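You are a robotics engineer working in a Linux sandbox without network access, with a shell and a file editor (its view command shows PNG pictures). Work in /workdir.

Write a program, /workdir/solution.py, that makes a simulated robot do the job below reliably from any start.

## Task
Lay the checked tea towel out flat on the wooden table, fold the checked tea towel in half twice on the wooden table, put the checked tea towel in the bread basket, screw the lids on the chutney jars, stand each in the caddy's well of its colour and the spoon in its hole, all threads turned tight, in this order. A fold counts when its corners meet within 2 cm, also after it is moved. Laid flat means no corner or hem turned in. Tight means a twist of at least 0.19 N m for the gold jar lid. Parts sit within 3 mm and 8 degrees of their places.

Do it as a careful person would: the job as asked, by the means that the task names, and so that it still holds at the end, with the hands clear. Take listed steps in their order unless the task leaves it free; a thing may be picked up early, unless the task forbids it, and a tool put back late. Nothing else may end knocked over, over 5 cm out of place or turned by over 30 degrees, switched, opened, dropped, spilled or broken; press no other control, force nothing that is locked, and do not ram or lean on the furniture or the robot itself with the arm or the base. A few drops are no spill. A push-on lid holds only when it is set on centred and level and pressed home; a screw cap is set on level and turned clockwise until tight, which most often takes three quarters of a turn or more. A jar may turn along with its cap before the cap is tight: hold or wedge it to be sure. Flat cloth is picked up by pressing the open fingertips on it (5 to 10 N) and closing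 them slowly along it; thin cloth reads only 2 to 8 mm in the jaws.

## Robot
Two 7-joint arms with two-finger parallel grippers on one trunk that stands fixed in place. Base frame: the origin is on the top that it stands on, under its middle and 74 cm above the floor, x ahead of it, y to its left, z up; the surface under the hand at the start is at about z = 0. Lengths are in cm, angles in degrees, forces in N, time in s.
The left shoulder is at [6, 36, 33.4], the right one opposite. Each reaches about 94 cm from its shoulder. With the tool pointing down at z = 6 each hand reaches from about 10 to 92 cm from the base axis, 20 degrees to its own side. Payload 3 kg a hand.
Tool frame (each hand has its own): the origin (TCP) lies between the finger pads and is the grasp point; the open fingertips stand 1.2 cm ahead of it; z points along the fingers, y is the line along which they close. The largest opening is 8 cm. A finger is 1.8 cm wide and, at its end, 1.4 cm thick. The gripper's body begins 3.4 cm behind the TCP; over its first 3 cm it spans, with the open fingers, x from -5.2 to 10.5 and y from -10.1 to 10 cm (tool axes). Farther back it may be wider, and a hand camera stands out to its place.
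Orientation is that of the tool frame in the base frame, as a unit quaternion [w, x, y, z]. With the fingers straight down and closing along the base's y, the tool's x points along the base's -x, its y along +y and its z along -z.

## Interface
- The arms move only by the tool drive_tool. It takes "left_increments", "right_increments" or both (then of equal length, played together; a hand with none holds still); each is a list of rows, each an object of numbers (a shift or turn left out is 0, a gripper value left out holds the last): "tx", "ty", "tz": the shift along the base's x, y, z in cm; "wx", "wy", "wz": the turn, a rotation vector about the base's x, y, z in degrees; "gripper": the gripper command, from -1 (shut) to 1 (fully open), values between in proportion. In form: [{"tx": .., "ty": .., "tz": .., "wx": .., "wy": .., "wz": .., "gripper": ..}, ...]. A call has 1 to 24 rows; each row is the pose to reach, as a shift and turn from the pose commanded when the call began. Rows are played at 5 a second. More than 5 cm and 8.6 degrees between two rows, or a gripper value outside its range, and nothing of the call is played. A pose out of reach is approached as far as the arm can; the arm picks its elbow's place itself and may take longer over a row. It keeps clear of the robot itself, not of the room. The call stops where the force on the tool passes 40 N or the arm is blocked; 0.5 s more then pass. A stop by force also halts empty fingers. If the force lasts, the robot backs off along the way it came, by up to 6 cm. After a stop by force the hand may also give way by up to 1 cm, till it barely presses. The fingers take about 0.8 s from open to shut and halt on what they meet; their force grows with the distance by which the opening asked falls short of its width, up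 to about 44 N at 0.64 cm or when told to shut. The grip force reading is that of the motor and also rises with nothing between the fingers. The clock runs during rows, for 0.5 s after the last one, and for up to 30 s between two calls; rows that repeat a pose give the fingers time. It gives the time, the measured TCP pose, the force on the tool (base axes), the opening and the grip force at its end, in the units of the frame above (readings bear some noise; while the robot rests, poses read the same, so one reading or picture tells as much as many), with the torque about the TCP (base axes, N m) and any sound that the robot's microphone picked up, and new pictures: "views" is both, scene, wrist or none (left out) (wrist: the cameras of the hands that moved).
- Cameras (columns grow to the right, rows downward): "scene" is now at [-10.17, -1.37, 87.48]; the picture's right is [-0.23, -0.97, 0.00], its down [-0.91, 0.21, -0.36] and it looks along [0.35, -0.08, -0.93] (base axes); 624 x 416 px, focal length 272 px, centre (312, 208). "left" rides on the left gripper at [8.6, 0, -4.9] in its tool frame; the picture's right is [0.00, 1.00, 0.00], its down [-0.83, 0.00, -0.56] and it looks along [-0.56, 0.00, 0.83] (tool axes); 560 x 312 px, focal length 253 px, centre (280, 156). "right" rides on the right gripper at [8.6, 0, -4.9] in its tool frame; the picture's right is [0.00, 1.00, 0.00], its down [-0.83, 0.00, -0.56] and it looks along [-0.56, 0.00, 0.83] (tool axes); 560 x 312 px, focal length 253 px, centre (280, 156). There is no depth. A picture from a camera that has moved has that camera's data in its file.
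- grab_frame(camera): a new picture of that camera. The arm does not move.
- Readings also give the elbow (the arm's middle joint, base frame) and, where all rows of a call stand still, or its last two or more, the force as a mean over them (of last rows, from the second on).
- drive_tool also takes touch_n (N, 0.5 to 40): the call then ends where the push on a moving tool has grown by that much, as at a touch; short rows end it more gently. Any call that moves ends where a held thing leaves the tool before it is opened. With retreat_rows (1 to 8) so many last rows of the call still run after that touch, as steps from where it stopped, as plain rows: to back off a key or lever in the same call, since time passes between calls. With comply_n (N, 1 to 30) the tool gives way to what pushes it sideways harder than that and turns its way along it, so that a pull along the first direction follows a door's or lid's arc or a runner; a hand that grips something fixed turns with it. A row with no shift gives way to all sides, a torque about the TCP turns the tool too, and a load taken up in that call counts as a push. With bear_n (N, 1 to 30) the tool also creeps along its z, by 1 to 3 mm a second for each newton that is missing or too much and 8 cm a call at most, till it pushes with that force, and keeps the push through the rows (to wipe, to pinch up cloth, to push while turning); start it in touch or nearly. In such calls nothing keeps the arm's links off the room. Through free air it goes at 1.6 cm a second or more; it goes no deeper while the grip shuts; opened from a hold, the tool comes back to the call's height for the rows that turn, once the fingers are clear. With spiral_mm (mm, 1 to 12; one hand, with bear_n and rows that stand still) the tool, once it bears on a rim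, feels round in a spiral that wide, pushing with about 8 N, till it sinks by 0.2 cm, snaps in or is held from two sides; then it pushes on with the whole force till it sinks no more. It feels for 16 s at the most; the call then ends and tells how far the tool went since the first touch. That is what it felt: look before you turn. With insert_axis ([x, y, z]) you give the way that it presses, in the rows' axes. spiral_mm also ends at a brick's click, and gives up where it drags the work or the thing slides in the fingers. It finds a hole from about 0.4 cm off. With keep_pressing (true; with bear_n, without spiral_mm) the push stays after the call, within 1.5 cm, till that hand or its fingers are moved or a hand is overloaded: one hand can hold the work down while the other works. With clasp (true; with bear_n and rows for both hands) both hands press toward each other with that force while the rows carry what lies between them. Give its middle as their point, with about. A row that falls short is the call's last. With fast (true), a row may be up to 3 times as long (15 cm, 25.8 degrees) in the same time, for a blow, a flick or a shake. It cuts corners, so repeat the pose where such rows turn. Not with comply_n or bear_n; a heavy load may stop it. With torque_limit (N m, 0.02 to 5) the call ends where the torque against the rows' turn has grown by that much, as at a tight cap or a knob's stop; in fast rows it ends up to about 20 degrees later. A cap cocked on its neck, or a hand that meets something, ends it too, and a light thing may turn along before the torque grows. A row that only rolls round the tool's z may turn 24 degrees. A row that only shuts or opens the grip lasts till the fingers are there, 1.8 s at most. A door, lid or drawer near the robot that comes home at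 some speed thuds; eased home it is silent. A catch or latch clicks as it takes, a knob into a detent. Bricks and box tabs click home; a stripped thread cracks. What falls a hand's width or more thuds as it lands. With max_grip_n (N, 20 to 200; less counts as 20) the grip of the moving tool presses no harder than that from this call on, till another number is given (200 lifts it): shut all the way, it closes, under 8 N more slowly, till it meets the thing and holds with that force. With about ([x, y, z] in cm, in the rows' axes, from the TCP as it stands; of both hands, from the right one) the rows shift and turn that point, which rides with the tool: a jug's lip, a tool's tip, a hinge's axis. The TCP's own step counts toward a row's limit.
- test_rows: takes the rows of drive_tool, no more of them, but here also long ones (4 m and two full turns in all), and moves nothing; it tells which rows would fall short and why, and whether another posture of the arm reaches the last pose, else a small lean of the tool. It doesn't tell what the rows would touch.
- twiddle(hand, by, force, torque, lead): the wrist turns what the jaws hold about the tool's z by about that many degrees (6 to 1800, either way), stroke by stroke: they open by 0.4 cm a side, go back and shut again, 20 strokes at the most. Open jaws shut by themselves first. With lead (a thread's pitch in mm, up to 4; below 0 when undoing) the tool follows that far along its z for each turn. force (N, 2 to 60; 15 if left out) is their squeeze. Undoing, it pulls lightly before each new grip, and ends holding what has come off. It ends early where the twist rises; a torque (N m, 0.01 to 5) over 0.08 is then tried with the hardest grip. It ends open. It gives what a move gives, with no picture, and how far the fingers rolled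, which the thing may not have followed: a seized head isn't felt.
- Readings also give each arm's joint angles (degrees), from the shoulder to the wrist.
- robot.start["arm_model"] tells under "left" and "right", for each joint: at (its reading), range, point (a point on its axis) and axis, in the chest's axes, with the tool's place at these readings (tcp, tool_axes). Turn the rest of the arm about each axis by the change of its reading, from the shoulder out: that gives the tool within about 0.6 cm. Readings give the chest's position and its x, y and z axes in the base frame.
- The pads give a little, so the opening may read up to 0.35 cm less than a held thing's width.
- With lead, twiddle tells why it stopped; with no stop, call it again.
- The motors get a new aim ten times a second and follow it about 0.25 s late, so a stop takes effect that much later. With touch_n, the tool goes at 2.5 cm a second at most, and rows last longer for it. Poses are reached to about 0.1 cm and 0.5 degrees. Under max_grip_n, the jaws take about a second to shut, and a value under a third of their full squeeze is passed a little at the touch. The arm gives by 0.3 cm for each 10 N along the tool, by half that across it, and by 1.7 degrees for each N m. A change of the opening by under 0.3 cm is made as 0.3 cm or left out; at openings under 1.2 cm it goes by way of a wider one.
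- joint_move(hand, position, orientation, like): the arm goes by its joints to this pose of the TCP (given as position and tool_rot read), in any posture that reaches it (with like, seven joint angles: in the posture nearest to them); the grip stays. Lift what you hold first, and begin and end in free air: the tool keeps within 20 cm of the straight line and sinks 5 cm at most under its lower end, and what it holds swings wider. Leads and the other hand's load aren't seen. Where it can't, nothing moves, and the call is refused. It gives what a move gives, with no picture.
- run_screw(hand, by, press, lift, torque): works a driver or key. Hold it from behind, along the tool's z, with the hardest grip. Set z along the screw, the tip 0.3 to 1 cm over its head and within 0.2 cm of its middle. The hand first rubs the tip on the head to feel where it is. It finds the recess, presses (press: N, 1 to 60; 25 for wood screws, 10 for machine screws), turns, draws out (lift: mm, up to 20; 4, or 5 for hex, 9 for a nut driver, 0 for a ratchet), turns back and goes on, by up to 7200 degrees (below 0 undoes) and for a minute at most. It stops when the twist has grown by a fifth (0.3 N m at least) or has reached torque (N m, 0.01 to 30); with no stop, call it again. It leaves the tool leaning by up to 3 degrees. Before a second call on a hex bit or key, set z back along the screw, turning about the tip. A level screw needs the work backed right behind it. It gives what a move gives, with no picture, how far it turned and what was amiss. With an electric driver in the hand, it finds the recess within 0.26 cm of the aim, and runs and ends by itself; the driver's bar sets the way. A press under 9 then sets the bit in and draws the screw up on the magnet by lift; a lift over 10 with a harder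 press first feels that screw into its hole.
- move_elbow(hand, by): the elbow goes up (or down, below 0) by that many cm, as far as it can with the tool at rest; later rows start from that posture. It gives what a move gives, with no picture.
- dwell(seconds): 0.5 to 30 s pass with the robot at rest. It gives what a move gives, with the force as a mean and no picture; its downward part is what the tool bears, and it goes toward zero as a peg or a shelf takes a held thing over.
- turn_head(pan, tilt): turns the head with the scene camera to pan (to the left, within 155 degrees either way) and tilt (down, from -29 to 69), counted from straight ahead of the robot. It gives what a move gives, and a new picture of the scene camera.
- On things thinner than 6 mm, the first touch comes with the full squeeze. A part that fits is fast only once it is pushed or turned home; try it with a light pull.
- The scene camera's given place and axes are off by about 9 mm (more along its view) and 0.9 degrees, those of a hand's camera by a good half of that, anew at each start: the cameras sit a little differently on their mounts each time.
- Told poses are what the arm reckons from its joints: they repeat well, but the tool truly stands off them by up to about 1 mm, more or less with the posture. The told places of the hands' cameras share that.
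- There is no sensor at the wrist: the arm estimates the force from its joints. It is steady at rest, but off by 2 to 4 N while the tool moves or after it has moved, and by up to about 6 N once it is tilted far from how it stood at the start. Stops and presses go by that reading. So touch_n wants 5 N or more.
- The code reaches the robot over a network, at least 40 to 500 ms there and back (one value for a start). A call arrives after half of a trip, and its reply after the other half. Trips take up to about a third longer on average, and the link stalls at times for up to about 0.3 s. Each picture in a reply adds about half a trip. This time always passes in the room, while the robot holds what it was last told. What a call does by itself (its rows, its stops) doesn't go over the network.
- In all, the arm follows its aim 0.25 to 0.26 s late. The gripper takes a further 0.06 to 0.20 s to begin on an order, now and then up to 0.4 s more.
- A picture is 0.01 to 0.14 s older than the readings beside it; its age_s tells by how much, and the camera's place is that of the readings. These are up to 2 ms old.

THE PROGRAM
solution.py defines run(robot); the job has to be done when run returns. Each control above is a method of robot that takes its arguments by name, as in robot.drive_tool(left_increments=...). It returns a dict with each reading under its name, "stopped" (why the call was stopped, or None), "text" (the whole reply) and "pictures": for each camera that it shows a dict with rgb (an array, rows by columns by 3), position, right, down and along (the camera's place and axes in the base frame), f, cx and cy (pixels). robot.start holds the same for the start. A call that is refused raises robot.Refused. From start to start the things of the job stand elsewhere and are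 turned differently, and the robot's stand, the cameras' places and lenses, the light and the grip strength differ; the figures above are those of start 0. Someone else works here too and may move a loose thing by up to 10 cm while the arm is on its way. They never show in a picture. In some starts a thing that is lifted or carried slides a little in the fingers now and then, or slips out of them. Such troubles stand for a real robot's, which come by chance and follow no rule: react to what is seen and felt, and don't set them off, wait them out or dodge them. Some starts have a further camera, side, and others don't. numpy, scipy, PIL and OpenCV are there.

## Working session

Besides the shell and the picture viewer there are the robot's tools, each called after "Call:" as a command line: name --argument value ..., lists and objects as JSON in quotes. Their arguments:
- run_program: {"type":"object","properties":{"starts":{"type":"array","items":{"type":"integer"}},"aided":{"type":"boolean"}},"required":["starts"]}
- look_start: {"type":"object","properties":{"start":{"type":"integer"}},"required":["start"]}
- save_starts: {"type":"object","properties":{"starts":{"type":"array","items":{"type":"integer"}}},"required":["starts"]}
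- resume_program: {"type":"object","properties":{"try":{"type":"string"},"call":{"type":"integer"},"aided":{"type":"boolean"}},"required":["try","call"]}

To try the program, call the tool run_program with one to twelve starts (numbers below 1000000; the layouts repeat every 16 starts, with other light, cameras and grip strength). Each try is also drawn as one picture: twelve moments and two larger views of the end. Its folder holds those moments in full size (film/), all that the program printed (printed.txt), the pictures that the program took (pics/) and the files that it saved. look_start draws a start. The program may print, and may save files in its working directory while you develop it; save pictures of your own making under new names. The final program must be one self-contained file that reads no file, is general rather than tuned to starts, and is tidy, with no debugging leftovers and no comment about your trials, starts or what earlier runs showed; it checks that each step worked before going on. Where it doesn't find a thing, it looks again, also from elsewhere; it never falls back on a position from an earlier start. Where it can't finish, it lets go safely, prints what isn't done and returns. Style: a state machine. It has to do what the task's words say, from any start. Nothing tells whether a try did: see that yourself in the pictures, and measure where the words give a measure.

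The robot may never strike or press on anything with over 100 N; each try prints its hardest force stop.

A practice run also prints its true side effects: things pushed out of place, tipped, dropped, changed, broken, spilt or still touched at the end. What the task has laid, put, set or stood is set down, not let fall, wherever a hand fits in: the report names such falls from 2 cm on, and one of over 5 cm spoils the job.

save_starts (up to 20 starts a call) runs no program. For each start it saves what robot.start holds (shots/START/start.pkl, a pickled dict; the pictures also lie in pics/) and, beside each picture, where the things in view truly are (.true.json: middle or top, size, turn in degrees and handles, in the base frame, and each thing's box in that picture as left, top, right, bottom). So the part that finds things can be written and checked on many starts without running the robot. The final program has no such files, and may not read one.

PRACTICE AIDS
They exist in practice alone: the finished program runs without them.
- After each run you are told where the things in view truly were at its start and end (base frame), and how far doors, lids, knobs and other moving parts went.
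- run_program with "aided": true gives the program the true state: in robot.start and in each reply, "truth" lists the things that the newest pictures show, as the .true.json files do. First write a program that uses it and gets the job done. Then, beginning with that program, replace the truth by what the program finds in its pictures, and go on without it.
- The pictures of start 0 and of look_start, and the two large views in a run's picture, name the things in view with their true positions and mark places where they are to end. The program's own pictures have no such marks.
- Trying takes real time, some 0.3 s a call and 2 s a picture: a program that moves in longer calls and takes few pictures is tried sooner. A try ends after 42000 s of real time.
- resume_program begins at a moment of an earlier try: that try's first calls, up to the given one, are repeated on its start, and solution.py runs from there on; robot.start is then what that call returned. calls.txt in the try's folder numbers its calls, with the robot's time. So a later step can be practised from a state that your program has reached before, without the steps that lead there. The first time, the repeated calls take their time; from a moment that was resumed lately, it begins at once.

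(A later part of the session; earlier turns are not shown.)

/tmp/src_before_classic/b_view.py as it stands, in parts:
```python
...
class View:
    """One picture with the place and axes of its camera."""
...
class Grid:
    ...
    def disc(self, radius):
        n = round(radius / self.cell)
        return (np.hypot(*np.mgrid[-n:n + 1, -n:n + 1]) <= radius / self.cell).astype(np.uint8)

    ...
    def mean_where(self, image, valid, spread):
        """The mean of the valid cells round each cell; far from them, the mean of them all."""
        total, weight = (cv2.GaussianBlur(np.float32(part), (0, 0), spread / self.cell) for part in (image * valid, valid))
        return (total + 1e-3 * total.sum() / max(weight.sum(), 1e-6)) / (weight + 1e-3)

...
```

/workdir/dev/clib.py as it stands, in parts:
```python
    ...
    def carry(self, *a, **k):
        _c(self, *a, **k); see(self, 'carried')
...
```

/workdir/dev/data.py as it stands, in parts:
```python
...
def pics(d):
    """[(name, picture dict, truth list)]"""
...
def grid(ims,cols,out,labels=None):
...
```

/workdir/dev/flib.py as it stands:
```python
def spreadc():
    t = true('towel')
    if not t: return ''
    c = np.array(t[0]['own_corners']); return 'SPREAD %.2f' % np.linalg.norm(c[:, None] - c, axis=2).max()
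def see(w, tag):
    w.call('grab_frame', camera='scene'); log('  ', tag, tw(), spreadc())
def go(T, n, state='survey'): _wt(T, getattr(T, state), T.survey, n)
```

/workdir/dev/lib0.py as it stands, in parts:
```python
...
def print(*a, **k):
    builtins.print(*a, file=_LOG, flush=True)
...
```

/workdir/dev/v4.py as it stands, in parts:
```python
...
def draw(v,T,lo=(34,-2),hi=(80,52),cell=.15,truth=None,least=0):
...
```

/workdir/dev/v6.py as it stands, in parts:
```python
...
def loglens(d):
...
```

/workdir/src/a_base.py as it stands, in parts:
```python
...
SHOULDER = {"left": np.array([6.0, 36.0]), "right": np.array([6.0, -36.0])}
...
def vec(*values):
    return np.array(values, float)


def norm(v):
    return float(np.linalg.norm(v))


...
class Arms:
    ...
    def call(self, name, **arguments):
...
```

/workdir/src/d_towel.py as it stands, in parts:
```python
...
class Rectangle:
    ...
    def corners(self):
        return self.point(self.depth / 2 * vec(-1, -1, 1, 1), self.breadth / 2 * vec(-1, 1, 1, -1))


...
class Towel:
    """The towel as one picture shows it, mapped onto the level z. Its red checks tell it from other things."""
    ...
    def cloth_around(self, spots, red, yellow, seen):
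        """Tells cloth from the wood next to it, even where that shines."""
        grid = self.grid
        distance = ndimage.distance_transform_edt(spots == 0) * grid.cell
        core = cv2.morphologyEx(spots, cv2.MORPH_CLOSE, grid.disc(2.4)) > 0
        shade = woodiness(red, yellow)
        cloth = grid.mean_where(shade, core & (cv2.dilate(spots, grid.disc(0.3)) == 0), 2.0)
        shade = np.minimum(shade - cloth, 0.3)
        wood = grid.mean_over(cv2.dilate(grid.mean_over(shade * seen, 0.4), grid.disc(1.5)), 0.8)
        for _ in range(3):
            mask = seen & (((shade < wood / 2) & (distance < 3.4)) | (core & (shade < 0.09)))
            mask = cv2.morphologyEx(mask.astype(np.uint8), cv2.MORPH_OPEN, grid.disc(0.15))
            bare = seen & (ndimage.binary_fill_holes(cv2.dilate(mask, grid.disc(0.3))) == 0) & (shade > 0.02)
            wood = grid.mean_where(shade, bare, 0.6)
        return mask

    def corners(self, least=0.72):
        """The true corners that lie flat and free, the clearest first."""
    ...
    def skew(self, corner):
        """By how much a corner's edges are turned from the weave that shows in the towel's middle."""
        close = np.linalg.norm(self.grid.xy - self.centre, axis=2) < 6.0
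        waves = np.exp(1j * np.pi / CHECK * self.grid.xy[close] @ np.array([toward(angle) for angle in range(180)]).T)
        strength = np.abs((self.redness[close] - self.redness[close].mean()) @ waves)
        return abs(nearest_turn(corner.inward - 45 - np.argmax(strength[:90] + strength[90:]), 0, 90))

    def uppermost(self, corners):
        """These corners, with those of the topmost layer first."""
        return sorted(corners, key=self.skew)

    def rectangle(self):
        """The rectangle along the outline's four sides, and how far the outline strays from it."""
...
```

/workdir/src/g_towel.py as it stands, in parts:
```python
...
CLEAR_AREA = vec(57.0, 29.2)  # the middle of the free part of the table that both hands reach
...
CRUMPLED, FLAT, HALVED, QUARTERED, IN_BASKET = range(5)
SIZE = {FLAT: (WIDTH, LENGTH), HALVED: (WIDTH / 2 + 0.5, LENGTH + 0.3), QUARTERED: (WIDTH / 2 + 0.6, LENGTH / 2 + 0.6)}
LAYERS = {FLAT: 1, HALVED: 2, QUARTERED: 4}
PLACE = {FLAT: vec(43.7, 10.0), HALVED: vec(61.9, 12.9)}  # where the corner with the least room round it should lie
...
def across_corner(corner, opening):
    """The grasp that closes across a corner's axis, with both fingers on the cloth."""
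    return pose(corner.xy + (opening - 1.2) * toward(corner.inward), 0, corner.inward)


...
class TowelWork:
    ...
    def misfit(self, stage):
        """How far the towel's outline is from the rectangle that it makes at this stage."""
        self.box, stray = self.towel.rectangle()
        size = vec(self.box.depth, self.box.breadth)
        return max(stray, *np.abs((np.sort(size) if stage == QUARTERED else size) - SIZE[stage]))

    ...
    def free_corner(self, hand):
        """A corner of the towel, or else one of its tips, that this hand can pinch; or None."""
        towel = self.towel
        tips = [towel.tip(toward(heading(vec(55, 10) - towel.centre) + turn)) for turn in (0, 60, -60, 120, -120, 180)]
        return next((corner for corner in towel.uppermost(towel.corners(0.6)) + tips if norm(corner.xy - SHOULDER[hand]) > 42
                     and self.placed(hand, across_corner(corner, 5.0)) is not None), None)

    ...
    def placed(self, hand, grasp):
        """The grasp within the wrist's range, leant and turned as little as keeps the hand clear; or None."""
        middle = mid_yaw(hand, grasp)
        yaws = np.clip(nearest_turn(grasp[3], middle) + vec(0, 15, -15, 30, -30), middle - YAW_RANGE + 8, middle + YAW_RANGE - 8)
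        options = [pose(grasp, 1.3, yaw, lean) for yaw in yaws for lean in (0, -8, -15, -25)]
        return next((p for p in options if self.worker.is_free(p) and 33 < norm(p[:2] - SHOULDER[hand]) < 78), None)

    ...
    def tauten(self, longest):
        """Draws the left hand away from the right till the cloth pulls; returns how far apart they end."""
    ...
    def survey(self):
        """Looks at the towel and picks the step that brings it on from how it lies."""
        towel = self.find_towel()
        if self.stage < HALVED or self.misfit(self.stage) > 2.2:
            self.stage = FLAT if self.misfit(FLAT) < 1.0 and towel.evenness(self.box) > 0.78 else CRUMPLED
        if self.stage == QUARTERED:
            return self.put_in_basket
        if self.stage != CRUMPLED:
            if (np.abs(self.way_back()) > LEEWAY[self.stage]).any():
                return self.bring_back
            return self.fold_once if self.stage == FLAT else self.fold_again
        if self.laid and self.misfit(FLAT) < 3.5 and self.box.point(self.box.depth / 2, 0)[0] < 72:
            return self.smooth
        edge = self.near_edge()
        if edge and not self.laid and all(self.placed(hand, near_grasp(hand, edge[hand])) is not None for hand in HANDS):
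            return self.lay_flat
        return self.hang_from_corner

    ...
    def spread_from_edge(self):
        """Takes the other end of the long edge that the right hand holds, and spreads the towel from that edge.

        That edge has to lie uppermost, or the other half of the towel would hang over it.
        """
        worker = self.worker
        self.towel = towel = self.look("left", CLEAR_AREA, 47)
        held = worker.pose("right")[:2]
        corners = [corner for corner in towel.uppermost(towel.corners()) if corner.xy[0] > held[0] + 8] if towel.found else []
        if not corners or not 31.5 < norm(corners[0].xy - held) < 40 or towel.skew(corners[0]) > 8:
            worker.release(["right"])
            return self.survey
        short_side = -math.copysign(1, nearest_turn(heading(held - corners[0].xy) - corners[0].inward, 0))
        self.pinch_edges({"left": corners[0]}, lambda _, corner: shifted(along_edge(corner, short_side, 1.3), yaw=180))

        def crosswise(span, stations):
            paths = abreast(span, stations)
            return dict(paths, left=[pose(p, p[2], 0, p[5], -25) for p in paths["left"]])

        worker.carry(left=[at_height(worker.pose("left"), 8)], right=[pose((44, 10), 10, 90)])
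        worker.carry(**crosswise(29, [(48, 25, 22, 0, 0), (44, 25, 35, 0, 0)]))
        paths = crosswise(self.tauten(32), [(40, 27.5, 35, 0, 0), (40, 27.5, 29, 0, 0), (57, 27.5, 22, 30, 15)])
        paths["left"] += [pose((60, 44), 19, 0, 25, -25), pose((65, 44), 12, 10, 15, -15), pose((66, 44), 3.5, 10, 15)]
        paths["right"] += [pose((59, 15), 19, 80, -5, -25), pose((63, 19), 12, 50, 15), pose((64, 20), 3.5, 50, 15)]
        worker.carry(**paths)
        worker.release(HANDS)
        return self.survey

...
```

View /tmp/m.png

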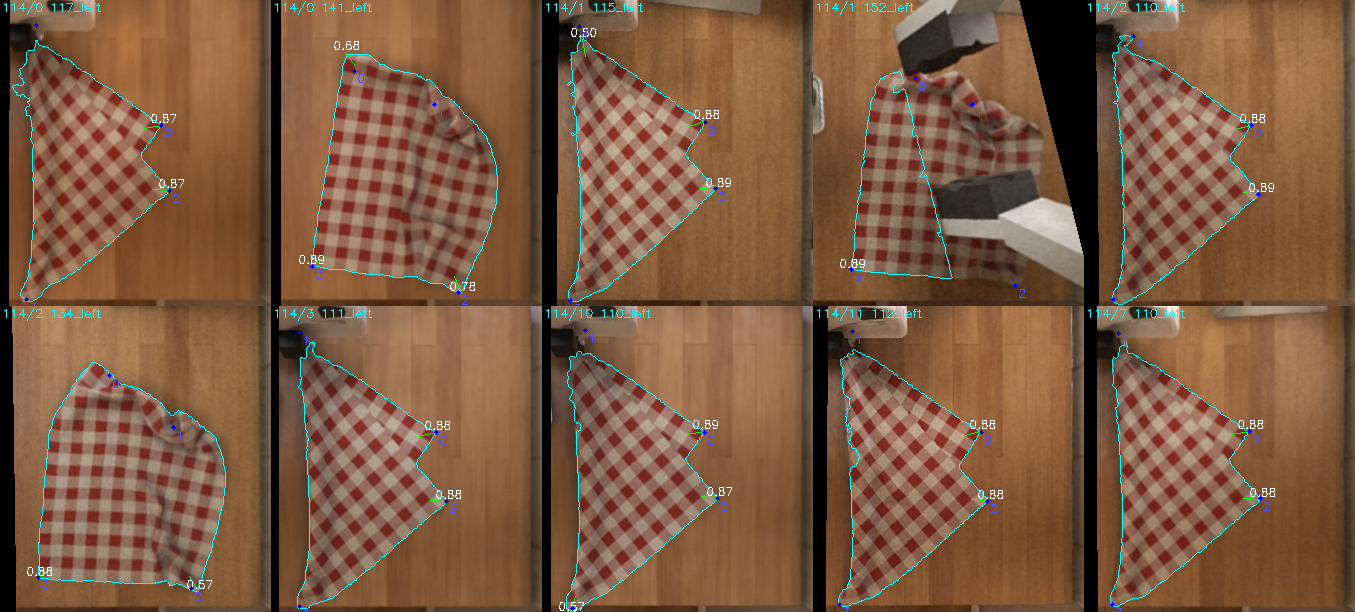

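```bash
cd /workdir; grep -A14 -m1 "^lay_flat" runs/114_start2/log.txt | grep -E "look|open|^[a-z]" | cut -c1-150; echo; grep -A30 -m1 "^fold_once" runs/114_start12/log.txt | grep -E "look|open|^[a-z]|STOP" | cut -c1-150 | head -14; ls runs/114_start12/pics | grep png | awk -F_ '$1>70 && $1<300' | sed 's/.png//;s/_left/l/;s/_right/r/' | tr '\n' ' '; echo; ls runs/114_start8/pics | grep png | awk -F_ '$1>70 && $1<140' | sed 's/.png//;s/_left/l/;s/_right/r/' | tr '\n' ' '; grep -h STOP runs/114_start*/log.txt | cut -c1-120
```

```text
lay_flat  373.8 call 202
survey  414.0 call 221
   look l True [54.02 29.96] 30.9x39.8 y2.3 s0.79 e0.88 (70.1,11.3|0.86) (68.8,50.3|0.82) (39.9,9.5|0.68) 
         open 0.96 top 1.8 [[68.4,50.2,0.2],[38.2,48.0,1.0],[39.7,10.0,0.2],[70.1,11.4,0.1]] 
bring_back  422.4 call 226
survey  431.1 call 231
   look l True [57.81 30.69] 31.7x39.4 y1.5 s1.25 e0.88 (42.5,10.5|0.87) (72.6,51.4|0.83) (73.3,11.8|0.71) (41.8,49.6|0.67) 
         open 0.98 top 1.7 [[72.4,51.0,0.1],[42.1,48.9,1.0],[42.8,10.8,0.4],[73.2,11.8,0.1]] 
hang_from_corner  433.5 call 234
stretch_diagonal  462.8 call 245
   look r False [49.86 24.35] 20.5x17.6 y-39.3 s4.53 e0.29 (51.3,9.6|0.88) 

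fold_once  330.0 call 201
  STOP 349.7 stopped in row 9 (right hand): the held thing left the tool; the commanded pose is now the measured one
   far_edge [60.44 29.55] -> [62.95 28.98] -0.6 open 0.59 top 19.6 [[62.8,48.1,0.6],[45.0,48.8,17.1],[45.2,9.9,18.2],[62.3,9.6,0.1]]
   far_edge [62.95 28.98] -> [62.73 28.91] -0.8 open 0.50 top 7.7 [[62.7,48.1,0.6],[56.3,48.3,5.4],[55.8,9.5,6.3],[62.3,9.6,0.1]]
   far_edge [62.74 29.41] -> [62.67 29.37] -1.3 open 0.50 top 3.4 [[62.0,48.3,0.7],[58.6,48.2,1.0],[58.0,9.4,2.0],[62.0,9.5,0.1]]
   wiped open 0.50 top 2.3 [[62.7,48.1,0.5],[61.7,47.8,2.3],[60.7,9.4,1.7],[62.3,9.5,0.1]] SPREAD 38.77
survey  381.4 call 237
   look l True [54.7 28.8] 16.1x40.0 y-1.0 s0.36 e0.91 (63.1,48.7|0.89) (46.7,8.5|0.87) (47.4,49.3|0.87) (62.7,9.0|0.86) 
         open 0.51 top 1.7 [[62.7,48.2,0.5],[62.8,48.0,1.6],[62.2,9.4,1.1],[62.4,9.5,0.1]] 
bring_back  385.4 call 240
survey  395.2 call 245
   look l True [54.18 32.87] 16.0x40.4 y-1.1 s2.87 e0.91 (46.7,53.5|0.88) (45.9,12.7|0.88) (61.8,12.7|0.86) 
         open 0.52 top 1.5 [[62.1,52.4,-0.2],[62.4,52.2,1.5],[61.4,13.1,1.1],[61.6,13.2,0.1]] 
hang_from_corner  398.8 call 248
076l 091r 094r 112l 121l 126l 140r 143r 160l 163l 191r 196l 199l 206l 207r 226l 235l 242l 247l 248r 250l 251r 253l 254r 256l 257r 261_scene 277l 285l 288l 
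077l 093r 096r 115l 123l 126l 131l   STOP 518.9 stopped in row 4 (left hand): the force on the tool passed its limit at 57 N (the readings are from after t
  STOP 727.1 stopped in row 4 (left hand): the held thing left the tool; the commanded pose is now the measured one
  STOP 605.5 stopped in row 21 (left hand): the force on the tool passed its limit at 42 N (the readings are from after 
  STOP 349.7 stopped in row 9 (right hand): the held thing left the tool; the commanded pose is now the measured one
  STOP 366.4 stopped in row 9 (left hand): the held thing left the tool; the commanded pose is now the measured one
  STOP 265.6 stopped in row 5 (left hand): the held thing left the tool; the commanded pose is now the measured one
  STOP 533.3 stopped in row 2 (left hand): the force on the tool passed its limit at 48 N (the readings are from after t
  STOP 612.9 stopped in row 9 (right hand): the held thing left the tool; the commanded pose is now the measured one
  STOP 656.0 stopped in row 9 (right hand): the held thing left the tool; the commanded pose is now the measured one
```

```bash
cd /workdir; python3 dev/v6.py 5 114_start2:264,273 114_start12:285,91,112 114_start8:93,115,123 114_start3:111 114_start3:105-106 2>&1 | tail -3; ls runs/114_start3/pics | grep png | awk -F_ '$1>70 && $1<111' | tr '\n' ' '; grep -A7 -m1 "^hang_from" runs/114_start12/log.txt | cut -c1-150;  grep -A7 -m1 "^hang_from" runs/114_start8/log.txt | cut -c1-150; grep -A7 -m1 "^hang_from" runs/114_start3/log.txt | cut -c1-150
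```

```text
071_left.png 075_left.png 090_right.png 093_right.png hang_from_corner  54.2 call 61
   press l F6.9 dz0.07 r0.42
   pinch l [  27.43  -36.4  -264.77] w0.34
stretch_diagonal  92.7 call 74
   look r False [48.61 25.97] 13.4x23.8 y1.7 s3.96 e0.24 (42.5,12.7|0.86) 
         open 0.31 top 14.9 [[42.6,12.8,0.1],[51.1,24.8,0.1],[54.0,50.9,13.9],[49.3,37.4,0.1]] 
   press r F6.8 dz0.02 r0.00
   pinch r [44.59 15.83 55.19] w0.27
hang_from_corner  62.5 call 61
   press l F4.3 dz0.00 r-0.14
   pinch l [  34.04  -30.91 -213.23] w0.27
stretch_diagonal  98.9 call 74
   look r False [50.19 26.46] 13.1x18.8 y-15.3 s3.69 e0.35 (53.8,15.4|0.89) 
         open 0.33 top 15.7 [[43.9,19.5,0.5],[53.8,15.5,0.4],[51.4,51.5,0.4],[53.6,51.0,5.2]] 
   press r F9.6 dz0.05 r-0.14
   pinch r [ 51.88  18.91 118.  ] w0.27
hang_from_corner  62.7 call 61
   press l F7.0 dz0.04 r0.19
   pinch l [  34.04  -22.55 -146.66] w0.20
stretch_diagonal  93.8 call 72
   look r False [49.52 24.58] 25.7x17.4 y-40.2 s6.20 e0.48 (54.7,9.5|0.89) (39.3,37.8|0.88) (37.5,23.2|0.60) 
         open 0.47 top 14.5 [[47.8,22.1,0.1],[54.4,9.6,0.5],[39.5,37.6,0.3],[54.4,54.2,14.5]] 
   press r F4.8 dz-0.03 r-0.09
   pinch r [ 53.75  13.4  101.76] w0.22
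```

View /tmp/m.png

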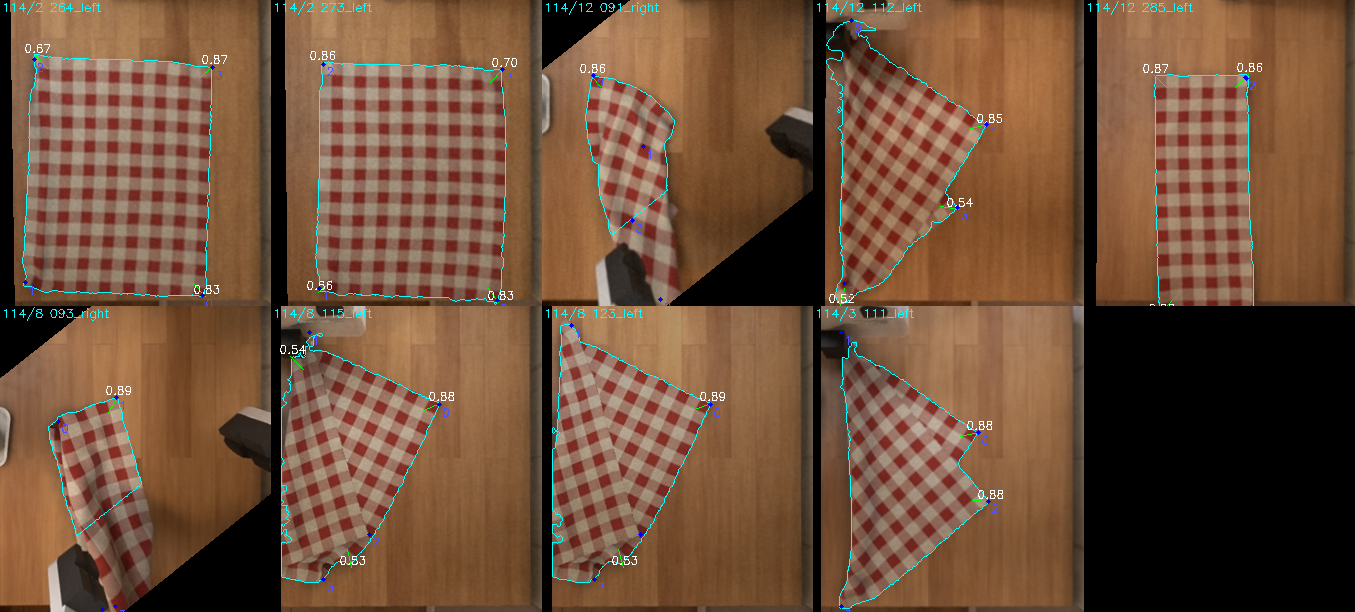

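```bash
cd /workdir; cat > /tmp/a.py <<'E'
exec(open('/workdir/dev/v6.py').read().split("if __name__=='__main__':\n  ims")[0])
ims=[];lab=[]
for d,k,lo,hi in (('114_start12',285,(38,35),(72,62)),('114_start2',273,(38,35),(78,62)),('114_start12',72,(5,-45),(45,-5)),('114_start8',73,(5,-45),(45,-5)),('114_start3',71,(5,-45),(45,-5))):
    P=[x for x in pics('runs/'+d) if 'left' in x[0] and int(x[0].split('_')[0])<=k]; n,p,t=P[-1]; L=loglens(d); v=View(p,L['left'])
    T=Towel(v,CLEAR_AREA if lo[1]>0 else vec(22.6,-24)); ims.append(draw(v,T,lo,hi,.13,tt(t,'towel')[0]['own_corners'],.5)); lab.append(d+n)
    print(d,n,[(c.xy.round(1).tolist(),round(c.likeness,2),round(T.skew(c))) for c in T.corners(.5)])
grid(ims,5,'/tmp/m.png',lab)
E
python3 /tmp/a.py
```

```text
114_start12 285_left [([46.7, 53.5], np.float64(0.88), 3), ([45.8, 12.7], np.float64(0.88), 0), ([61.8, 12.7], np.float64(0.86), 3)]
114_start2 273_left [([42.5, 10.5], np.float64(0.87), 0), ([72.6, 51.4], np.float64(0.83), 7), ([73.3, 11.8], np.float64(0.71), 1), ([41.8, 49.6], np.float64(0.67), 4)]
114_start12 069_left [([37.2, -20.3], np.float64(0.88), 25), ([27.9, -40.2], np.float64(0.8), 2), ([37.3, -33.3], np.float64(0.59), 39)]
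114_start8 070_left [([37.1, -20.4], np.float64(0.87), 18), ([27.6, -40.2], np.float64(0.8), 45), ([37.1, -33.3], np.float64(0.57), 4)]
114_start3 071_left [([37.1, -20.4], np.float64(0.88), 13), ([27.6, -40.4], np.float64(0.8), 41), ([37.0, -33.5], np.float64(0.53), 4)]
```

View /tmp/m.png

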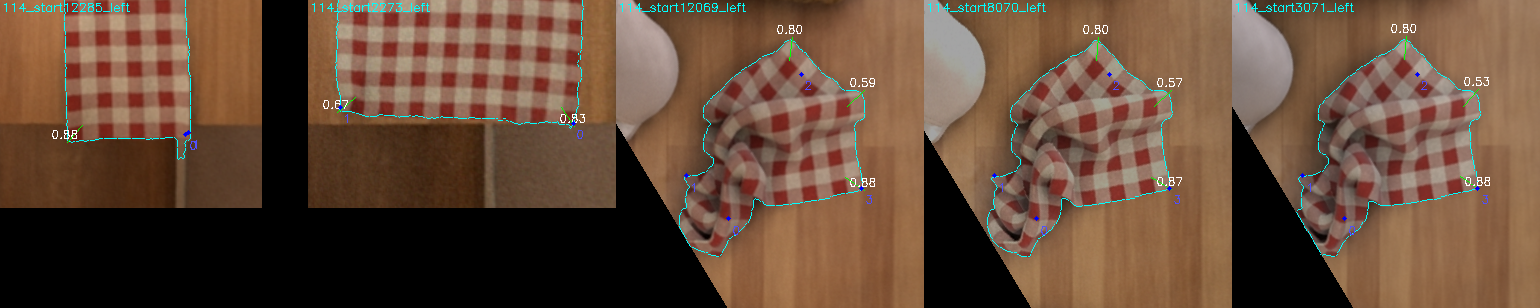

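```bash
cd /workdir; python3 - <<'E'
import re
p='src/d_towel.py'; s=open(p).read()
s=s.replace("""            wood = grid.mean_where(shade, bare, 0.6)
        return mask
""","""            wood = grid.mean_where(shade, bare, 0.6)
        filled = ndimage.binary_fill_holes(mask).astype(np.uint8)
        return filled & cv2.dilate(cv2.morphologyEx(filled, cv2.MORPH_OPEN, grid.disc(0.7)), grid.disc(0.35))
""")
open(p,'w').write(s)
p='src/g_towel.py'; s=open(p).read()
s=s.replace("""        return next((corner for corner in towel.uppermost(towel.corners(0.6)) + tips if norm(corner.xy - SHOULDER[hand]) > 42
                     and self.placed(hand, across_corner(corner, 5.0)) is not None), None)""",
"""        return next((corner for corner in towel.uppermost(towel.corners(0.84)) + towel.corners(0.6) + tips
                     if norm(corner.xy - SHOULDER[hand]) > 42 and self.placed(hand, across_corner(corner, 5.0)) is not None), None)""")
s=s.replace("""        if self.stage < HALVED or self.misfit(self.stage) > 2.2:
""","""        if self.stage == CRUMPLED or self.misfit(self.stage) > TOLERANCE[self.stage]:
""")
s=s.replace("""LAYERS = {FLAT""","""TOLERANCE = {FLAT: 1.6, HALVED: 2.2, QUARTERED: 2.2}  # how far the outline may stray before a stage counts as lost
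LAYERS = {FLAT""")
s=s.replace("""        paths = crosswise(self.tauten(32), [(40, 27.5, 35, 0, 0), (40, 27.5, 29, 0, 0), (57, 27.5, 22, 30, 15)])
""","""        span = self.tauten(32)
        worker.carry(**crosswise(span, [(39, 27.5, 35, 0, 0)]))
        worker.call("dwell", seconds=2.0)
        worker.carry(**crosswise(span, [(39.5, 27.5, 33, 0, 0), (43, 27.5, 30, 5, 3), (48, 27.5, 26.5, 15, 8)]), step=1.2)
        paths = crosswise(span, [(57, 27.5, 21.5, 30, 15)])
""")
open(p,'w').write(s)
E
sed -i 's/^LIMIT = .*/LIMIT = (40, 85, True)/; s/^VIEWS = .*/VIEWS = False/' dev/full.py
python3 /tmp/a.py | head -1; cat > /tmp/b.py <<'E'
exec(open('/workdir/dev/v6.py').read().split("if __name__=='__main__':\n  ims")[0])
for d,k in (('114_start12',285),('114_start2',273),('114_start12',277),('114_start2',264),('114_start3',111)):
    P=[x for x in pics('runs/'+d) if 'left' in x[0] and int(x[0].split('_')[0])<=k]; n,p,t=P[-1]; L=loglens(d); v=View(p,L['left'])
    T=Towel(v,CLEAR_AREA); b,s=T.rectangle(); print(n,b.depth,b.breadth,s,[round(c.likeness,2) for c in T.corners(.5)])
E
python3 /tmp/b.py; dev/build.sh dev/clib.py dev/flib.py src/z_main.py dev/full.py; cat dev/fold.py; cat dev/r.sh
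```

```text
114_start12 285_left [([46.7, 53.5], np.float64(0.88), 3), ([45.8, 12.7], np.float64(0.88), 0), ([61.8, 12.7], np.float64(0.86), 3)]
285_left 16.0318377236648 40.366027563172246 2.1956761680741153 [np.float64(0.88), np.float64(0.88), np.float64(0.86)]
273_left 31.74427980678106 39.43263620815877 0.9915001922865487 [np.float64(0.87), np.float64(0.85), np.float64(0.71), np.float64(0.67)]
277_left 16.094524969187866 39.99923919476141 0.35718009203171697 [np.float64(0.89), np.float64(0.87), np.float64(0.87), np.float64(0.86)]
264_left 30.926543079139115 39.8324507480781 0.7938291837586195 [np.float64(0.86), np.float64(0.82), np.float64(0.68)]
111_left 19.82816488516861 37.73315487187294 8.226809867256879 [np.float64(0.88), np.float64(0.88), np.float64(0.53)]
import sys,re,glob,numpy as np
np.set_printoptions(precision=1,suppress=True,linewidth=200)
def C(l):
    m=re.search(r'\[\[.*\]\]',l); return np.array(eval(m.group(0))) if m else None
f=lambda v:','.join('%.1f'%x for x in v)
for d in sorted(glob.glob('/workdir/runs/%s_start*'%sys.argv[1])):
    st=None;out=[]
    for l in open(d+'/log.txt'):
        w=l.split()
        if not w: continue
        if 'call' in l and w[0] in('fold_once','fold_again','put_in_basket'): st=w[0]; out.append('\n  '+st[-4:]+'@'+w[-1]); fe=0
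        if w[0] in('hang_from_corner','bring_back','take_spoon'): st=None
        if not st: continue
        if w[0]=='scoop': out.append(' '+'/'.join(x for x in w if x[0]=='w'))
        c=C(l)
        if c is not None and w[0] in('open','BASKET'):
            if st=='fold_once':
                o=np.argsort(c[:,1]); a,b=c[o[:2]],c[o[2:]]; a=a[np.argsort(a[:,2])]; b=b[np.argsort(b[:,2])]
                out.append(' R(%s|%.1f) L(%s|%.1f)'%(f((a[1]-a[0])[:2]),a[1,2],f((b[1]-b[0])[:2]),b[1,2]))
            else:
                o=np.argsort(c[:,2]); out.append(' S%.2f base(%s) '%(np.linalg.norm(c[:,None]-c,axis=2).max(),f(c[2,:2]))+' '.join('%d(%s|%.1f)'%(i,f((c[i]-c[2])[:2]),c[i,2]) for i in(3,0,1)))
            st=None
    print(d.split('_')[-1]+''.join(out))
#!/bin/bash
cd /workdir; for n in "$@"; do grep -h -v -E "^(MOUNTS|WOOD|POSTS|variant|end call)|  press l|open 0" runs/${n}_start*/log.txt | cut -c1-200; done; date
```

```bash
cd /workdir; sed -i 's/cv2.MORPH_OPEN, grid.disc(0.7)), grid.disc(0.35))/cv2.MORPH_OPEN, grid.disc(0.9)), grid.disc(0.45))/' src/d_towel.py; python3 /tmp/b.py | cut -c1-130; grep -n "def disc" -A4 src/b_view.py; dev/build.sh dev/clib.py dev/flib.py src/z_main.py dev/full.py
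```

```text
285_left 16.036784459782357 40.369702368627614 0.9391569180164545 [np.float64(0.88), np.float64(0.88), np.float64(0.86), np.float6
273_left 31.743889904668073 39.438178974931404 1.115109266176784 [np.float64(0.87), np.float64(0.83), np.float64(0.71), np.float64
277_left 16.094524969187866 39.99923919476141 0.35718009203171697 [np.float64(0.89), np.float64(0.87), np.float64(0.87), np.float6
264_left 30.926544426370207 39.83206004749611 0.7942914920721122 [np.float64(0.86), np.float64(0.82), np.float64(0.68)]
111_left 19.885035411175757 37.44844225903665 8.26223107419735 [np.float64(0.88), np.float64(0.88)]
81:    def disc(self, radius):
82-        n = round(radius / self.cell)
83-        return (np.hypot(*np.mgrid[-n:n + 1, -n:n + 1]) <= radius / self.cell).astype(np.uint8)
84-
85-    def mean_over(self, image, radius):
```

Call:
run_program --starts '[16,17,18,19,20,21,22,23,24,25]' --aided true

```text
start 16: the program ran to its end; ended at 757 s after 528 calls; force stops 0; side effects: none; picture: runs/133_start16/film.png
truly, at the start (base frame, cm): checked tea towel middle [22.6, -24.2, 1.8], its own corners [[19.6, -16.6, 0.1], [14.1, -22.2, 2.0], [29.0, -35.4, 0.3], [36.9, -20.6, 0.1]], 31% lying open; wooden table top [36.9, -26.2, 0.0], turned -90.0 degrees; bread basket top [20.7, -56.4, 0.5], turned -77.0 degrees; wooden caddy middle [22.1, 2.3, 1.2], turned -101.0 degrees; cilantro chutney jar middle [30.8, 18.6, 3.0], turned -85.0 degrees; tomato chutney jar middle [23.0, 18.0, 3.0], turned -85.0 degrees; chutney spoon middle [19.4, 14.4, 6.3], turned -85.0 degrees; gold jar lid middle [15.2, 17.3, 1.1], turned -85.0 degrees; gold jar lid middle [7.4, 16.6, 1.1], turned -85.0 degrees; leaflet middle [64.6, -24.0, 13.3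], turned -90.0 degrees; bread basket middle [20.7, -56.4, 2.0], turned -77.0 degrees
truly, at the end (base frame, cm): checked tea towel middle [20.1, -55.8, 1.0], its own corners [[31.5, -58.7, 0.9], [31.2, -58.6, 1.2], [31.3, -59.7, 0.6], [31.3, -59.7, 1.0]], 26% lying open; wooden table top [36.9, -26.2, 0.0], turned -90.0 degrees; bread basket top [20.7, -56.4, 0.5], turned -77.0 degrees; wooden caddy middle [22.2, 2.2, 1.2], turned -101.0 degrees; cilantro chutney jar middle [18.6, 2.8, 3.2], turned 50.0 degrees; tomato chutney jar middle [25.9, 1.4, 3.2], turned 52.0 degrees; chutney spoon middle [21.7, -0.7, 6.5], turned -93.0 degrees; gold jar lid middle [18.6, 2.8, 5.5], turned 2.0 degrees; gold jar lid middle [25.9, 1.4, 5.5], turned 34.0 degrees; bread basket middle [20.7, -56.4, 2.0], turned -77.0 degrees; leaflet middle [64.6, -24.0, 13.3], turned -90.0 degrees

start 17: the program ran to its end; ended at 771 s after 627 calls; force stops 0; side effects: none; picture: runs/133_start17/film.png
truly, at the start (base frame, cm): checked tea towel middle [22.6, -24.2, 1.8], its own corners [[19.6, -16.6, 0.1], [14.1, -22.2, 2.0], [29.0, -35.4, 0.3], [36.9, -20.6, 0.1]], 31% lying open; wooden table top [36.9, -26.2, 0.0], turned -90.0 degrees; wooden caddy middle [23.9, 1.7, 1.2], turned -74.0 degrees; cilantro chutney jar middle [30.9, 18.0, 3.0], turned -93.0 degrees; tomato chutney jar middle [23.2, 18.5, 3.0], turned -93.0 degrees; chutney spoon middle [19.1, 15.5, 6.3], turned -93.0 degrees; gold jar lid middle [15.4, 18.9, 1.1], turned -93.0 degrees; gold jar lid middle [7.6, 19.4, 1.1], turned -93.0 degrees; leaflet middle [63.5, -19.4, 13.3], turned -84.0 degrees
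truly, at the end (base frame, cm): checked tea towel middle [21.7, -58.9, 1.2], its own corners [[28.4, -65.5, 4.6], [27.2, -64.7, 4.1], [29.4, -66.4, 3.6], [28.9, -66.3, 4.1]], 24% lying open; wooden table top [36.9, -26.2, 0.0], turned -90.0 degrees; bread basket top [16.4, -58.5, 0.5], turned -92.0 degrees; wooden caddy middle [23.9, 1.7, 1.2], turned -74.0 degrees; cilantro chutney jar middle [30.9, 18.0, 3.0], turned -93.0 degrees; tomato chutney jar middle [23.2, 18.5, 3.0], turned -93.0 degrees; chutney spoon middle [19.1, 15.5, 6.3], turned -93.0 degrees; gold jar lid middle [15.4, 18.9, 1.1], turned -93.0 degrees; gold jar lid middle [7.6, 19.4, 1.1], turned -93.0 degrees; bread basket middle [16.4, -58.5, 2.0], turned -92.0 degrees

start 18: the program ran to its end; ended at 845 s after 490 calls; force stops 0; side effects: none; picture: runs/133_start18/film.png
truly, at the start (base frame, cm): checked tea towel middle [22.6, -24.2, 1.8], its own corners [[19.6, -16.6, 0.1], [14.1, -22.2, 2.0], [29.0, -35.4, 0.3], [36.9, -20.6, 0.1]], 31% lying open; wooden table top [36.9, -26.2, 0.0], turned -90.0 degrees; wooden caddy middle [20.5, 4.9, 1.2], turned -80.0 degrees; cilantro chutney jar middle [31.1, 20.7, 3.0], turned -82.0 degrees; tomato chutney jar middle [23.4, 19.6, 3.0], turned -82.0 degrees; chutney spoon middle [19.9, 15.9, 6.3], turned -82.0 degrees; gold jar lid middle [15.6, 18.5, 1.1], turned -82.0 degrees; gold jar lid middle [7.9, 17.4, 1.1], turned -82.0 degrees; leaflet middle [62.4, -21.5, 13.3], turned -91.0 degrees; bread basket middle [21.6, -57.0, 2.0], turned -86.0 degrees
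truly, at the end (base frame, cm): checked tea towel middle [23.5, -57.1, 1.5], its own corners [[29.3, -60.5, 2.1], [31.5, -60.3, 1.2], [34.5, -60.7, 0.6], [34.7, -59.4, 1.9]], 19% lying open; wooden table top [36.9, -26.2, 0.0], turned -90.0 degrees; wooden caddy middle [20.5, 4.9, 1.2], turned -80.0 degrees; cilantro chutney jar middle [16.9, 4.3, 3.2], turned 55.0 degrees; tomato chutney jar middle [24.2, 5.5, 3.2], turned 55.0 degrees; chutney spoon middle [21.3, 2.0, 6.6], turned -77.0 degrees; gold jar lid middle [16.9, 4.3, 5.5], turned -5.0 degrees; gold jar lid middle [24.2, 5.5, 5.5], turned 38.0 degrees; bread basket middle [21.6, -57.0, 2.0], turned -86.0 degrees; leaflet middle [62.4, -21.5, 13.3], turned -91.0 degrees

start 19: the program ran to its end; ended at 506 s after 260 calls; force stops 0; side effects: none; picture: runs/133_start19/film.png
truly, at the start (base frame, cm): checked tea towel middle [22.6, -24.2, 1.8], its own corners [[19.6, -16.6, 0.1], [14.1, -22.2, 2.0], [29.0, -35.4, 0.3], [36.9, -20.6, 0.1]], 31% lying open; wooden table top [36.9, -26.2, 0.0], turned -90.0 degrees; wooden caddy middle [20.5, 2.7, 1.2], turned -87.0 degrees; cilantro chutney jar middle [31.0, 18.0, 3.0], turned -86.0 degrees; tomato chutney jar middle [23.2, 17.5, 3.0], turned -86.0 degrees; chutney spoon middle [19.5, 14.1, 6.3], turned -86.0 degrees; gold jar lid middle [15.4, 17.0, 1.1], turned -86.0 degrees; gold jar lid middle [7.7, 16.5, 1.1], turned -86.0 degrees; leaflet middle [65.6, -25.3, 13.3], turned -88.0 degrees; bread basket middle [21.6, -57.3, 2.0], turned -91.0 degrees
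truly, at the end (base frame, cm): checked tea towel middle [58.3, 29.1, 0.5], its own corners [[64.2, 49.4, 0.5], [44.0, 45.4, 1.4], [47.4, 7.3, 0.4], [60.7, 19.7, 0.2]], 75% lying open; wooden table top [36.9, -26.2, 0.0], turned -90.0 degrees; wooden caddy middle [20.5, 2.7, 1.2], turned -87.0 degrees; cilantro chutney jar middle [31.0, 18.0, 3.0], turned -86.0 degrees; tomato chutney jar middle [23.2, 17.5, 3.0], turned -86.0 degrees; chutney spoon middle [19.5, 14.1, 6.3], turned -86.0 degrees; gold jar lid middle [15.4, 17.0, 1.1], turned -86.0 degrees; gold jar lid middle [7.7, 16.5, 1.1], turned -86.0 degrees; leaflet middle [68.1, 21.0, -20.2], turned -90.0 degrees

start 20: the program ran to its end; ended at 548 s after 268 calls; force stops 0; side effects: none; picture: runs/133_start20/film.png
truly, at the start (base frame, cm): checked tea towel middle [22.6, -24.2, 1.8], its own corners [[19.6, -16.6, 0.1], [14.1, -22.2, 2.0], [29.0, -35.4, 0.3], [36.9, -20.6, 0.1]], 31% lying open; wooden table top [36.9, -26.2, 0.0], turned -90.0 degrees; wooden caddy middle [23.6, 2.9, 1.2], turned -89.0 degrees; cilantro chutney jar middle [30.8, 17.1, 3.0], turned -97.0 degrees; tomato chutney jar middle [23.0, 18.1, 3.0], turned -97.0 degrees; chutney spoon middle [18.8, 15.4, 6.3], turned -97.0 degrees; gold jar lid middle [15.3, 19.1, 1.1], turned -97.0 degrees; gold jar lid middle [7.6, 20.1, 1.1], turned -97.0 degrees; leaflet middle [64.7, -18.5, 13.3], turned -90.0 degrees; bread basket middle [20.5, -56.4, 2.0], turned -84.0 degrees
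truly, at the end (base frame, cm): checked tea towel middle [54.9, 29.1, 0.2], its own corners [[41.5, 9.6, 0.1], [70.5, 9.5, 0.2], [70.4, 48.1, 0.1], [39.8, 48.7, 0.1]], 97% lying open; wooden table top [36.9, -26.2, 0.0], turned -90.0 degrees; wooden caddy middle [23.6, 2.9, 1.2], turned -89.0 degrees; cilantro chutney jar middle [30.8, 17.1, 3.0], turned -97.0 degrees; tomato chutney jar middle [23.0, 18.1, 3.0], turned -97.0 degrees; chutney spoon middle [18.8, 15.4, 6.3], turned -97.0 degrees; gold jar lid middle [15.3, 19.1, 1.1], turned -97.0 degrees; gold jar lid middle [7.6, 20.1, 1.1], turned -97.0 degrees; narrow dish middle [19.2, 18.6, 1.3], turned -97.0 degrees; leaflet middle [64.7, -18.5, 13.3], turned -90.0 degrees

start 21: the program ran to its end; ended at 604 s after 327 calls; force stops 0; side effects: none; picture: runs/133_start21/film.png
truly, at the start (base frame, cm): checked tea towel middle [22.6, -24.2, 1.8], its own corners [[19.6, -16.6, 0.1], [14.1, -22.2, 2.0], [29.0, -35.4, 0.3], [36.9, -20.6, 0.1]], 31% lying open; wooden table top [36.9, -26.2, 0.0], turned -90.0 degrees; wooden caddy middle [19.7, 2.0, 1.2], turned -118.0 degrees; cilantro chutney jar middle [31.1, 17.5, 3.0], turned -90.0 degrees; tomato chutney jar middle [23.3, 17.5, 3.0], turned -90.0 degrees; chutney spoon middle [19.4, 14.3, 6.3], turned -90.0 degrees; gold jar lid middle [15.5, 17.5, 1.1], turned -90.0 degrees; gold jar lid middle [7.7, 17.5, 1.1], turned -90.0 degrees; leaflet middle [63.0, -19.5, 13.3], turned -85.0 degrees; bread basket middle [17.9, -57.8, 2.0], turned -83.0 degrees; narrow dish middle [19.4, 17.5, 1.3], turned -90.0 degrees
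truly, at the end (base frame, cm): checked tea towel middle [57.5, 26.8, 0.3], its own corners [[68.9, 46.7, 1.7], [42.0, 44.4, 0.1], [45.0, 5.5, 0.1], [63.3, 15.9, 2.2]], 80% lying open; wooden table top [36.9, -26.2, 0.0], turned -90.0 degrees; wooden caddy middle [19.7, 2.0, 1.2], turned -118.0 degrees; cilantro chutney jar middle [31.1, 17.5, 3.0], turned -90.0 degrees; tomato chutney jar middle [23.3, 17.5, 3.0], turned -90.0 degrees; chutney spoon middle [19.4, 14.3, 6.3], turned -90.0 degrees; gold jar lid middle [15.5, 17.5, 1.1], turned -90.0 degrees; gold jar lid middle [7.7, 17.5, 1.1], turned -90.0 degrees; leaflet middle [63.0, -19.5, 13.3], turned -85.0 degrees

start 22: the program ran to its end; ended at 950 s after 4588 calls; force stops 0; side effects: chutney spoon is still touched; picture: runs/133_start22/film.png
truly, at the start (base frame, cm): checked tea towel middle [22.6, -24.2, 1.8], its own corners [[19.6, -16.6, 0.1], [14.1, -22.2, 2.0], [29.0, -35.4, 0.3], [36.9, -20.6, 0.1]], 31% lying open; wooden table top [36.9, -26.2, 0.0], turned -90.0 degrees; wooden caddy middle [20.6, 4.2, 1.2], turned -80.0 degrees; cilantro chutney jar middle [31.3, 18.7, 3.0], turned -92.0 degrees; tomato chutney jar middle [23.5, 18.9, 3.0], turned -92.0 degrees; chutney spoon middle [19.5, 15.8, 6.3], turned -92.0 degrees; gold jar lid middle [15.7, 19.1, 1.1], turned -92.0 degrees; gold jar lid middle [7.9, 19.3, 1.1], turned -92.0 degrees; leaflet middle [63.0, -21.8, 13.3], turned -87.0 degrees; bread basket middle [22.2, -57.5, 2.0], turned -87.0 degrees
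truly, at the end (base frame, cm): wooden table top [36.9, -26.2, 0.0], turned -90.0 degrees; wooden caddy middle [20.6, 4.2, 1.2], turned -80.0 degrees; cilantro chutney jar middle [31.1, 18.9, 3.0], turned 45.0 degrees; tomato chutney jar middle [23.5, 19.0, 3.0], turned 44.0 degrees; chutney spoon middle [58.1, 40.0, 9.9], turned 15.0 degrees; gold jar lid middle [31.1, 18.9, 5.3], turned -5.0 degrees; gold jar lid middle [23.5, 19.0, 5.3], turned 25.0 degrees; narrow dish middle [19.6, 19.2, 1.3], turned -92.0 degrees

start 23: the program ran to its end; ended at 653 s after 322 calls; force stops 0; side effects: none; picture: runs/133_start23/film.png
truly, at the start (base frame, cm): checked tea towel middle [22.6, -24.2, 1.8], its own corners [[19.6, -16.6, 0.1], [14.1, -22.2, 2.0], [29.0, -35.4, 0.3], [36.9, -20.6, 0.1]], 31% lying open; wooden table top [36.9, -26.2, 0.0], turned -90.0 degrees; bread basket top [18.5, -58.3, 0.5], turned -86.0 degrees; wooden caddy middle [18.1, 4.0, 1.2], turned -104.0 degrees; cilantro chutney jar middle [30.9, 20.2, 3.0], turned -84.0 degrees; tomato chutney jar middle [23.2, 19.4, 3.0], turned -84.0 degrees; chutney spoon middle [19.6, 15.8, 6.3], turned -84.0 degrees; gold jar lid middle [15.4, 18.5, 1.1], turned -84.0 degrees; gold jar lid middle [7.7, 17.6, 1.1], turned -84.0 degrees; leaflet middle [64.2, -19.4, 13.3], turned -94.0 degrees; bread basket middle [18.5, -58.3, 2.0], turned -86.0 degrees
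truly, at the end (base frame, cm): checked tea towel middle [43.1, 23.9, 0.5], its own corners [[37.9, 49.7, 1.2], [59.9, 28.6, 0.3], [38.3, 5.4, 1.6], [55.4, 16.6, 0.1]], 52% lying open; wooden table top [36.9, -26.2, 0.0], turned -90.0 degrees; bread basket top [18.5, -58.3, 0.5], turned -86.0 degrees; wooden caddy middle [18.1, 4.0, 1.2], turned -104.0 degrees; cilantro chutney jar middle [30.9, 20.2, 3.0], turned -84.0 degrees; tomato chutney jar middle [23.2, 19.4, 3.0], turned -84.0 degrees; chutney spoon middle [19.6, 15.8, 6.3], turned -84.0 degrees; gold jar lid middle [15.4, 18.5, 1.1], turned -84.0 degrees; gold jar lid middle [7.7, 17.6, 1.1], turned -84.0 degrees; narrow dish middle [19.3, 18.9, 1.3], turned -84.0 degrees; leaflet middle [64.2, -19.4, 13.3], turned -94.0 degrees

start 24: the program ran to its end; ended at 1640 s after 4195 calls; force stops 0; side effects: chutney spoon is still touched; picture: runs/133_start24/film.png
truly, at the start (base frame, cm): checked tea towel middle [22.6, -24.2, 1.8], its own corners [[19.6, -16.6, 0.1], [14.1, -22.2, 2.0], [29.0, -35.4, 0.3], [36.9, -20.6, 0.1]], 31% lying open; wooden table top [36.9, -26.2, 0.0], turned -90.0 degrees; wooden caddy middle [23.3, 1.8, 1.2], turned -78.0 degrees; cilantro chutney jar middle [31.3, 21.7, 3.0], turned -84.0 degrees; tomato chutney jar middle [23.5, 20.9, 3.0], turned -84.0 degrees; chutney spoon middle [19.9, 17.3, 6.3], turned -84.0 degrees; gold jar lid middle [15.7, 20.1, 1.1], turned -84.0 degrees; gold jar lid middle [8.0, 19.3, 1.1], turned -84.0 degrees; leaflet middle [65.6, -23.4, 13.3], turned -94.0 degrees; bread basket middle [20.0, -59.3, 2.0], turned -90.0 degrees
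truly, at the end (base frame, cm): wooden table top [36.9, -26.2, 0.0], turned -90.0 degrees; wooden caddy middle [23.3, 1.8, 1.2], turned -78.0 degrees; cilantro chutney jar middle [31.3, 21.7, 3.0], turned -84.0 degrees; tomato chutney jar middle [23.5, 20.9, 3.0], turned -84.0 degrees; chutney spoon middle [58.1, 40.0, 9.9], turned 15.0 degrees; gold jar lid middle [15.7, 20.2, 1.1], turned -84.0 degrees; gold jar lid middle [8.0, 19.3, 1.1], turned -84.0 degrees; narrow dish middle [19.6, 20.5, 1.3], turned -84.0 degrees

start 25: the program ran to its end; ended at 552 s after 255 calls; force stops 0; side effects: none; picture: runs/133_start25/film.png
truly, at the start (base frame, cm): checked tea towel middle [22.6, -24.2, 1.8], its own corners [[19.6, -16.6, 0.1], [14.1, -22.2, 2.0], [29.0, -35.4, 0.3], [36.9, -20.6, 0.1]], 31% lying open; wooden table top [36.9, -26.2, 0.0], turned -90.0 degrees; wooden caddy middle [20.8, 2.0, 1.2], turned -101.0 degrees; cilantro chutney jar middle [31.1, 17.5, 3.0], turned -90.0 degrees; tomato chutney jar middle [23.3, 17.5, 3.0], turned -90.0 degrees; chutney spoon middle [19.4, 14.3, 6.3], turned -90.0 degrees; gold jar lid middle [15.5, 17.5, 1.1], turned -90.0 degrees; gold jar lid middle [7.7, 17.5, 1.1], turned -90.0 degrees; leaflet middle [63.1, -25.7, 13.3], turned -81.0 degrees; bread basket middle [21.0, -57.7, 2.0], turned -86.0 degrees
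truly, at the end (base frame, cm): checked tea towel middle [45.2, 28.2, 0.3], its own corners [[36.0, 3.2, 0.1], [60.7, 20.5, 0.1], [39.4, 53.3, 0.4], [60.0, 34.1, 0.7]], 54% lying open; wooden table top [36.9, -26.2, 0.0], turned -90.0 degrees; wooden caddy middle [20.8, 2.0, 1.2], turned -101.0 degrees; cilantro chutney jar middle [31.1, 17.5, 3.0], turned -90.0 degrees; tomato chutney jar middle [23.3, 17.5, 3.0], turned -90.0 degrees; chutney spoon middle [19.4, 14.3, 6.3], turned -90.0 degrees; gold jar lid middle [15.5, 17.5, 1.1], turned -90.0 degrees; gold jar lid middle [7.7, 17.5, 1.1], turned -90.0 degrees; narrow dish middle [19.4, 17.5, 1.3], turned -90.0 degrees; leaflet middle [63.1, -25.7, 13.3], turned -81.0 degrees
```

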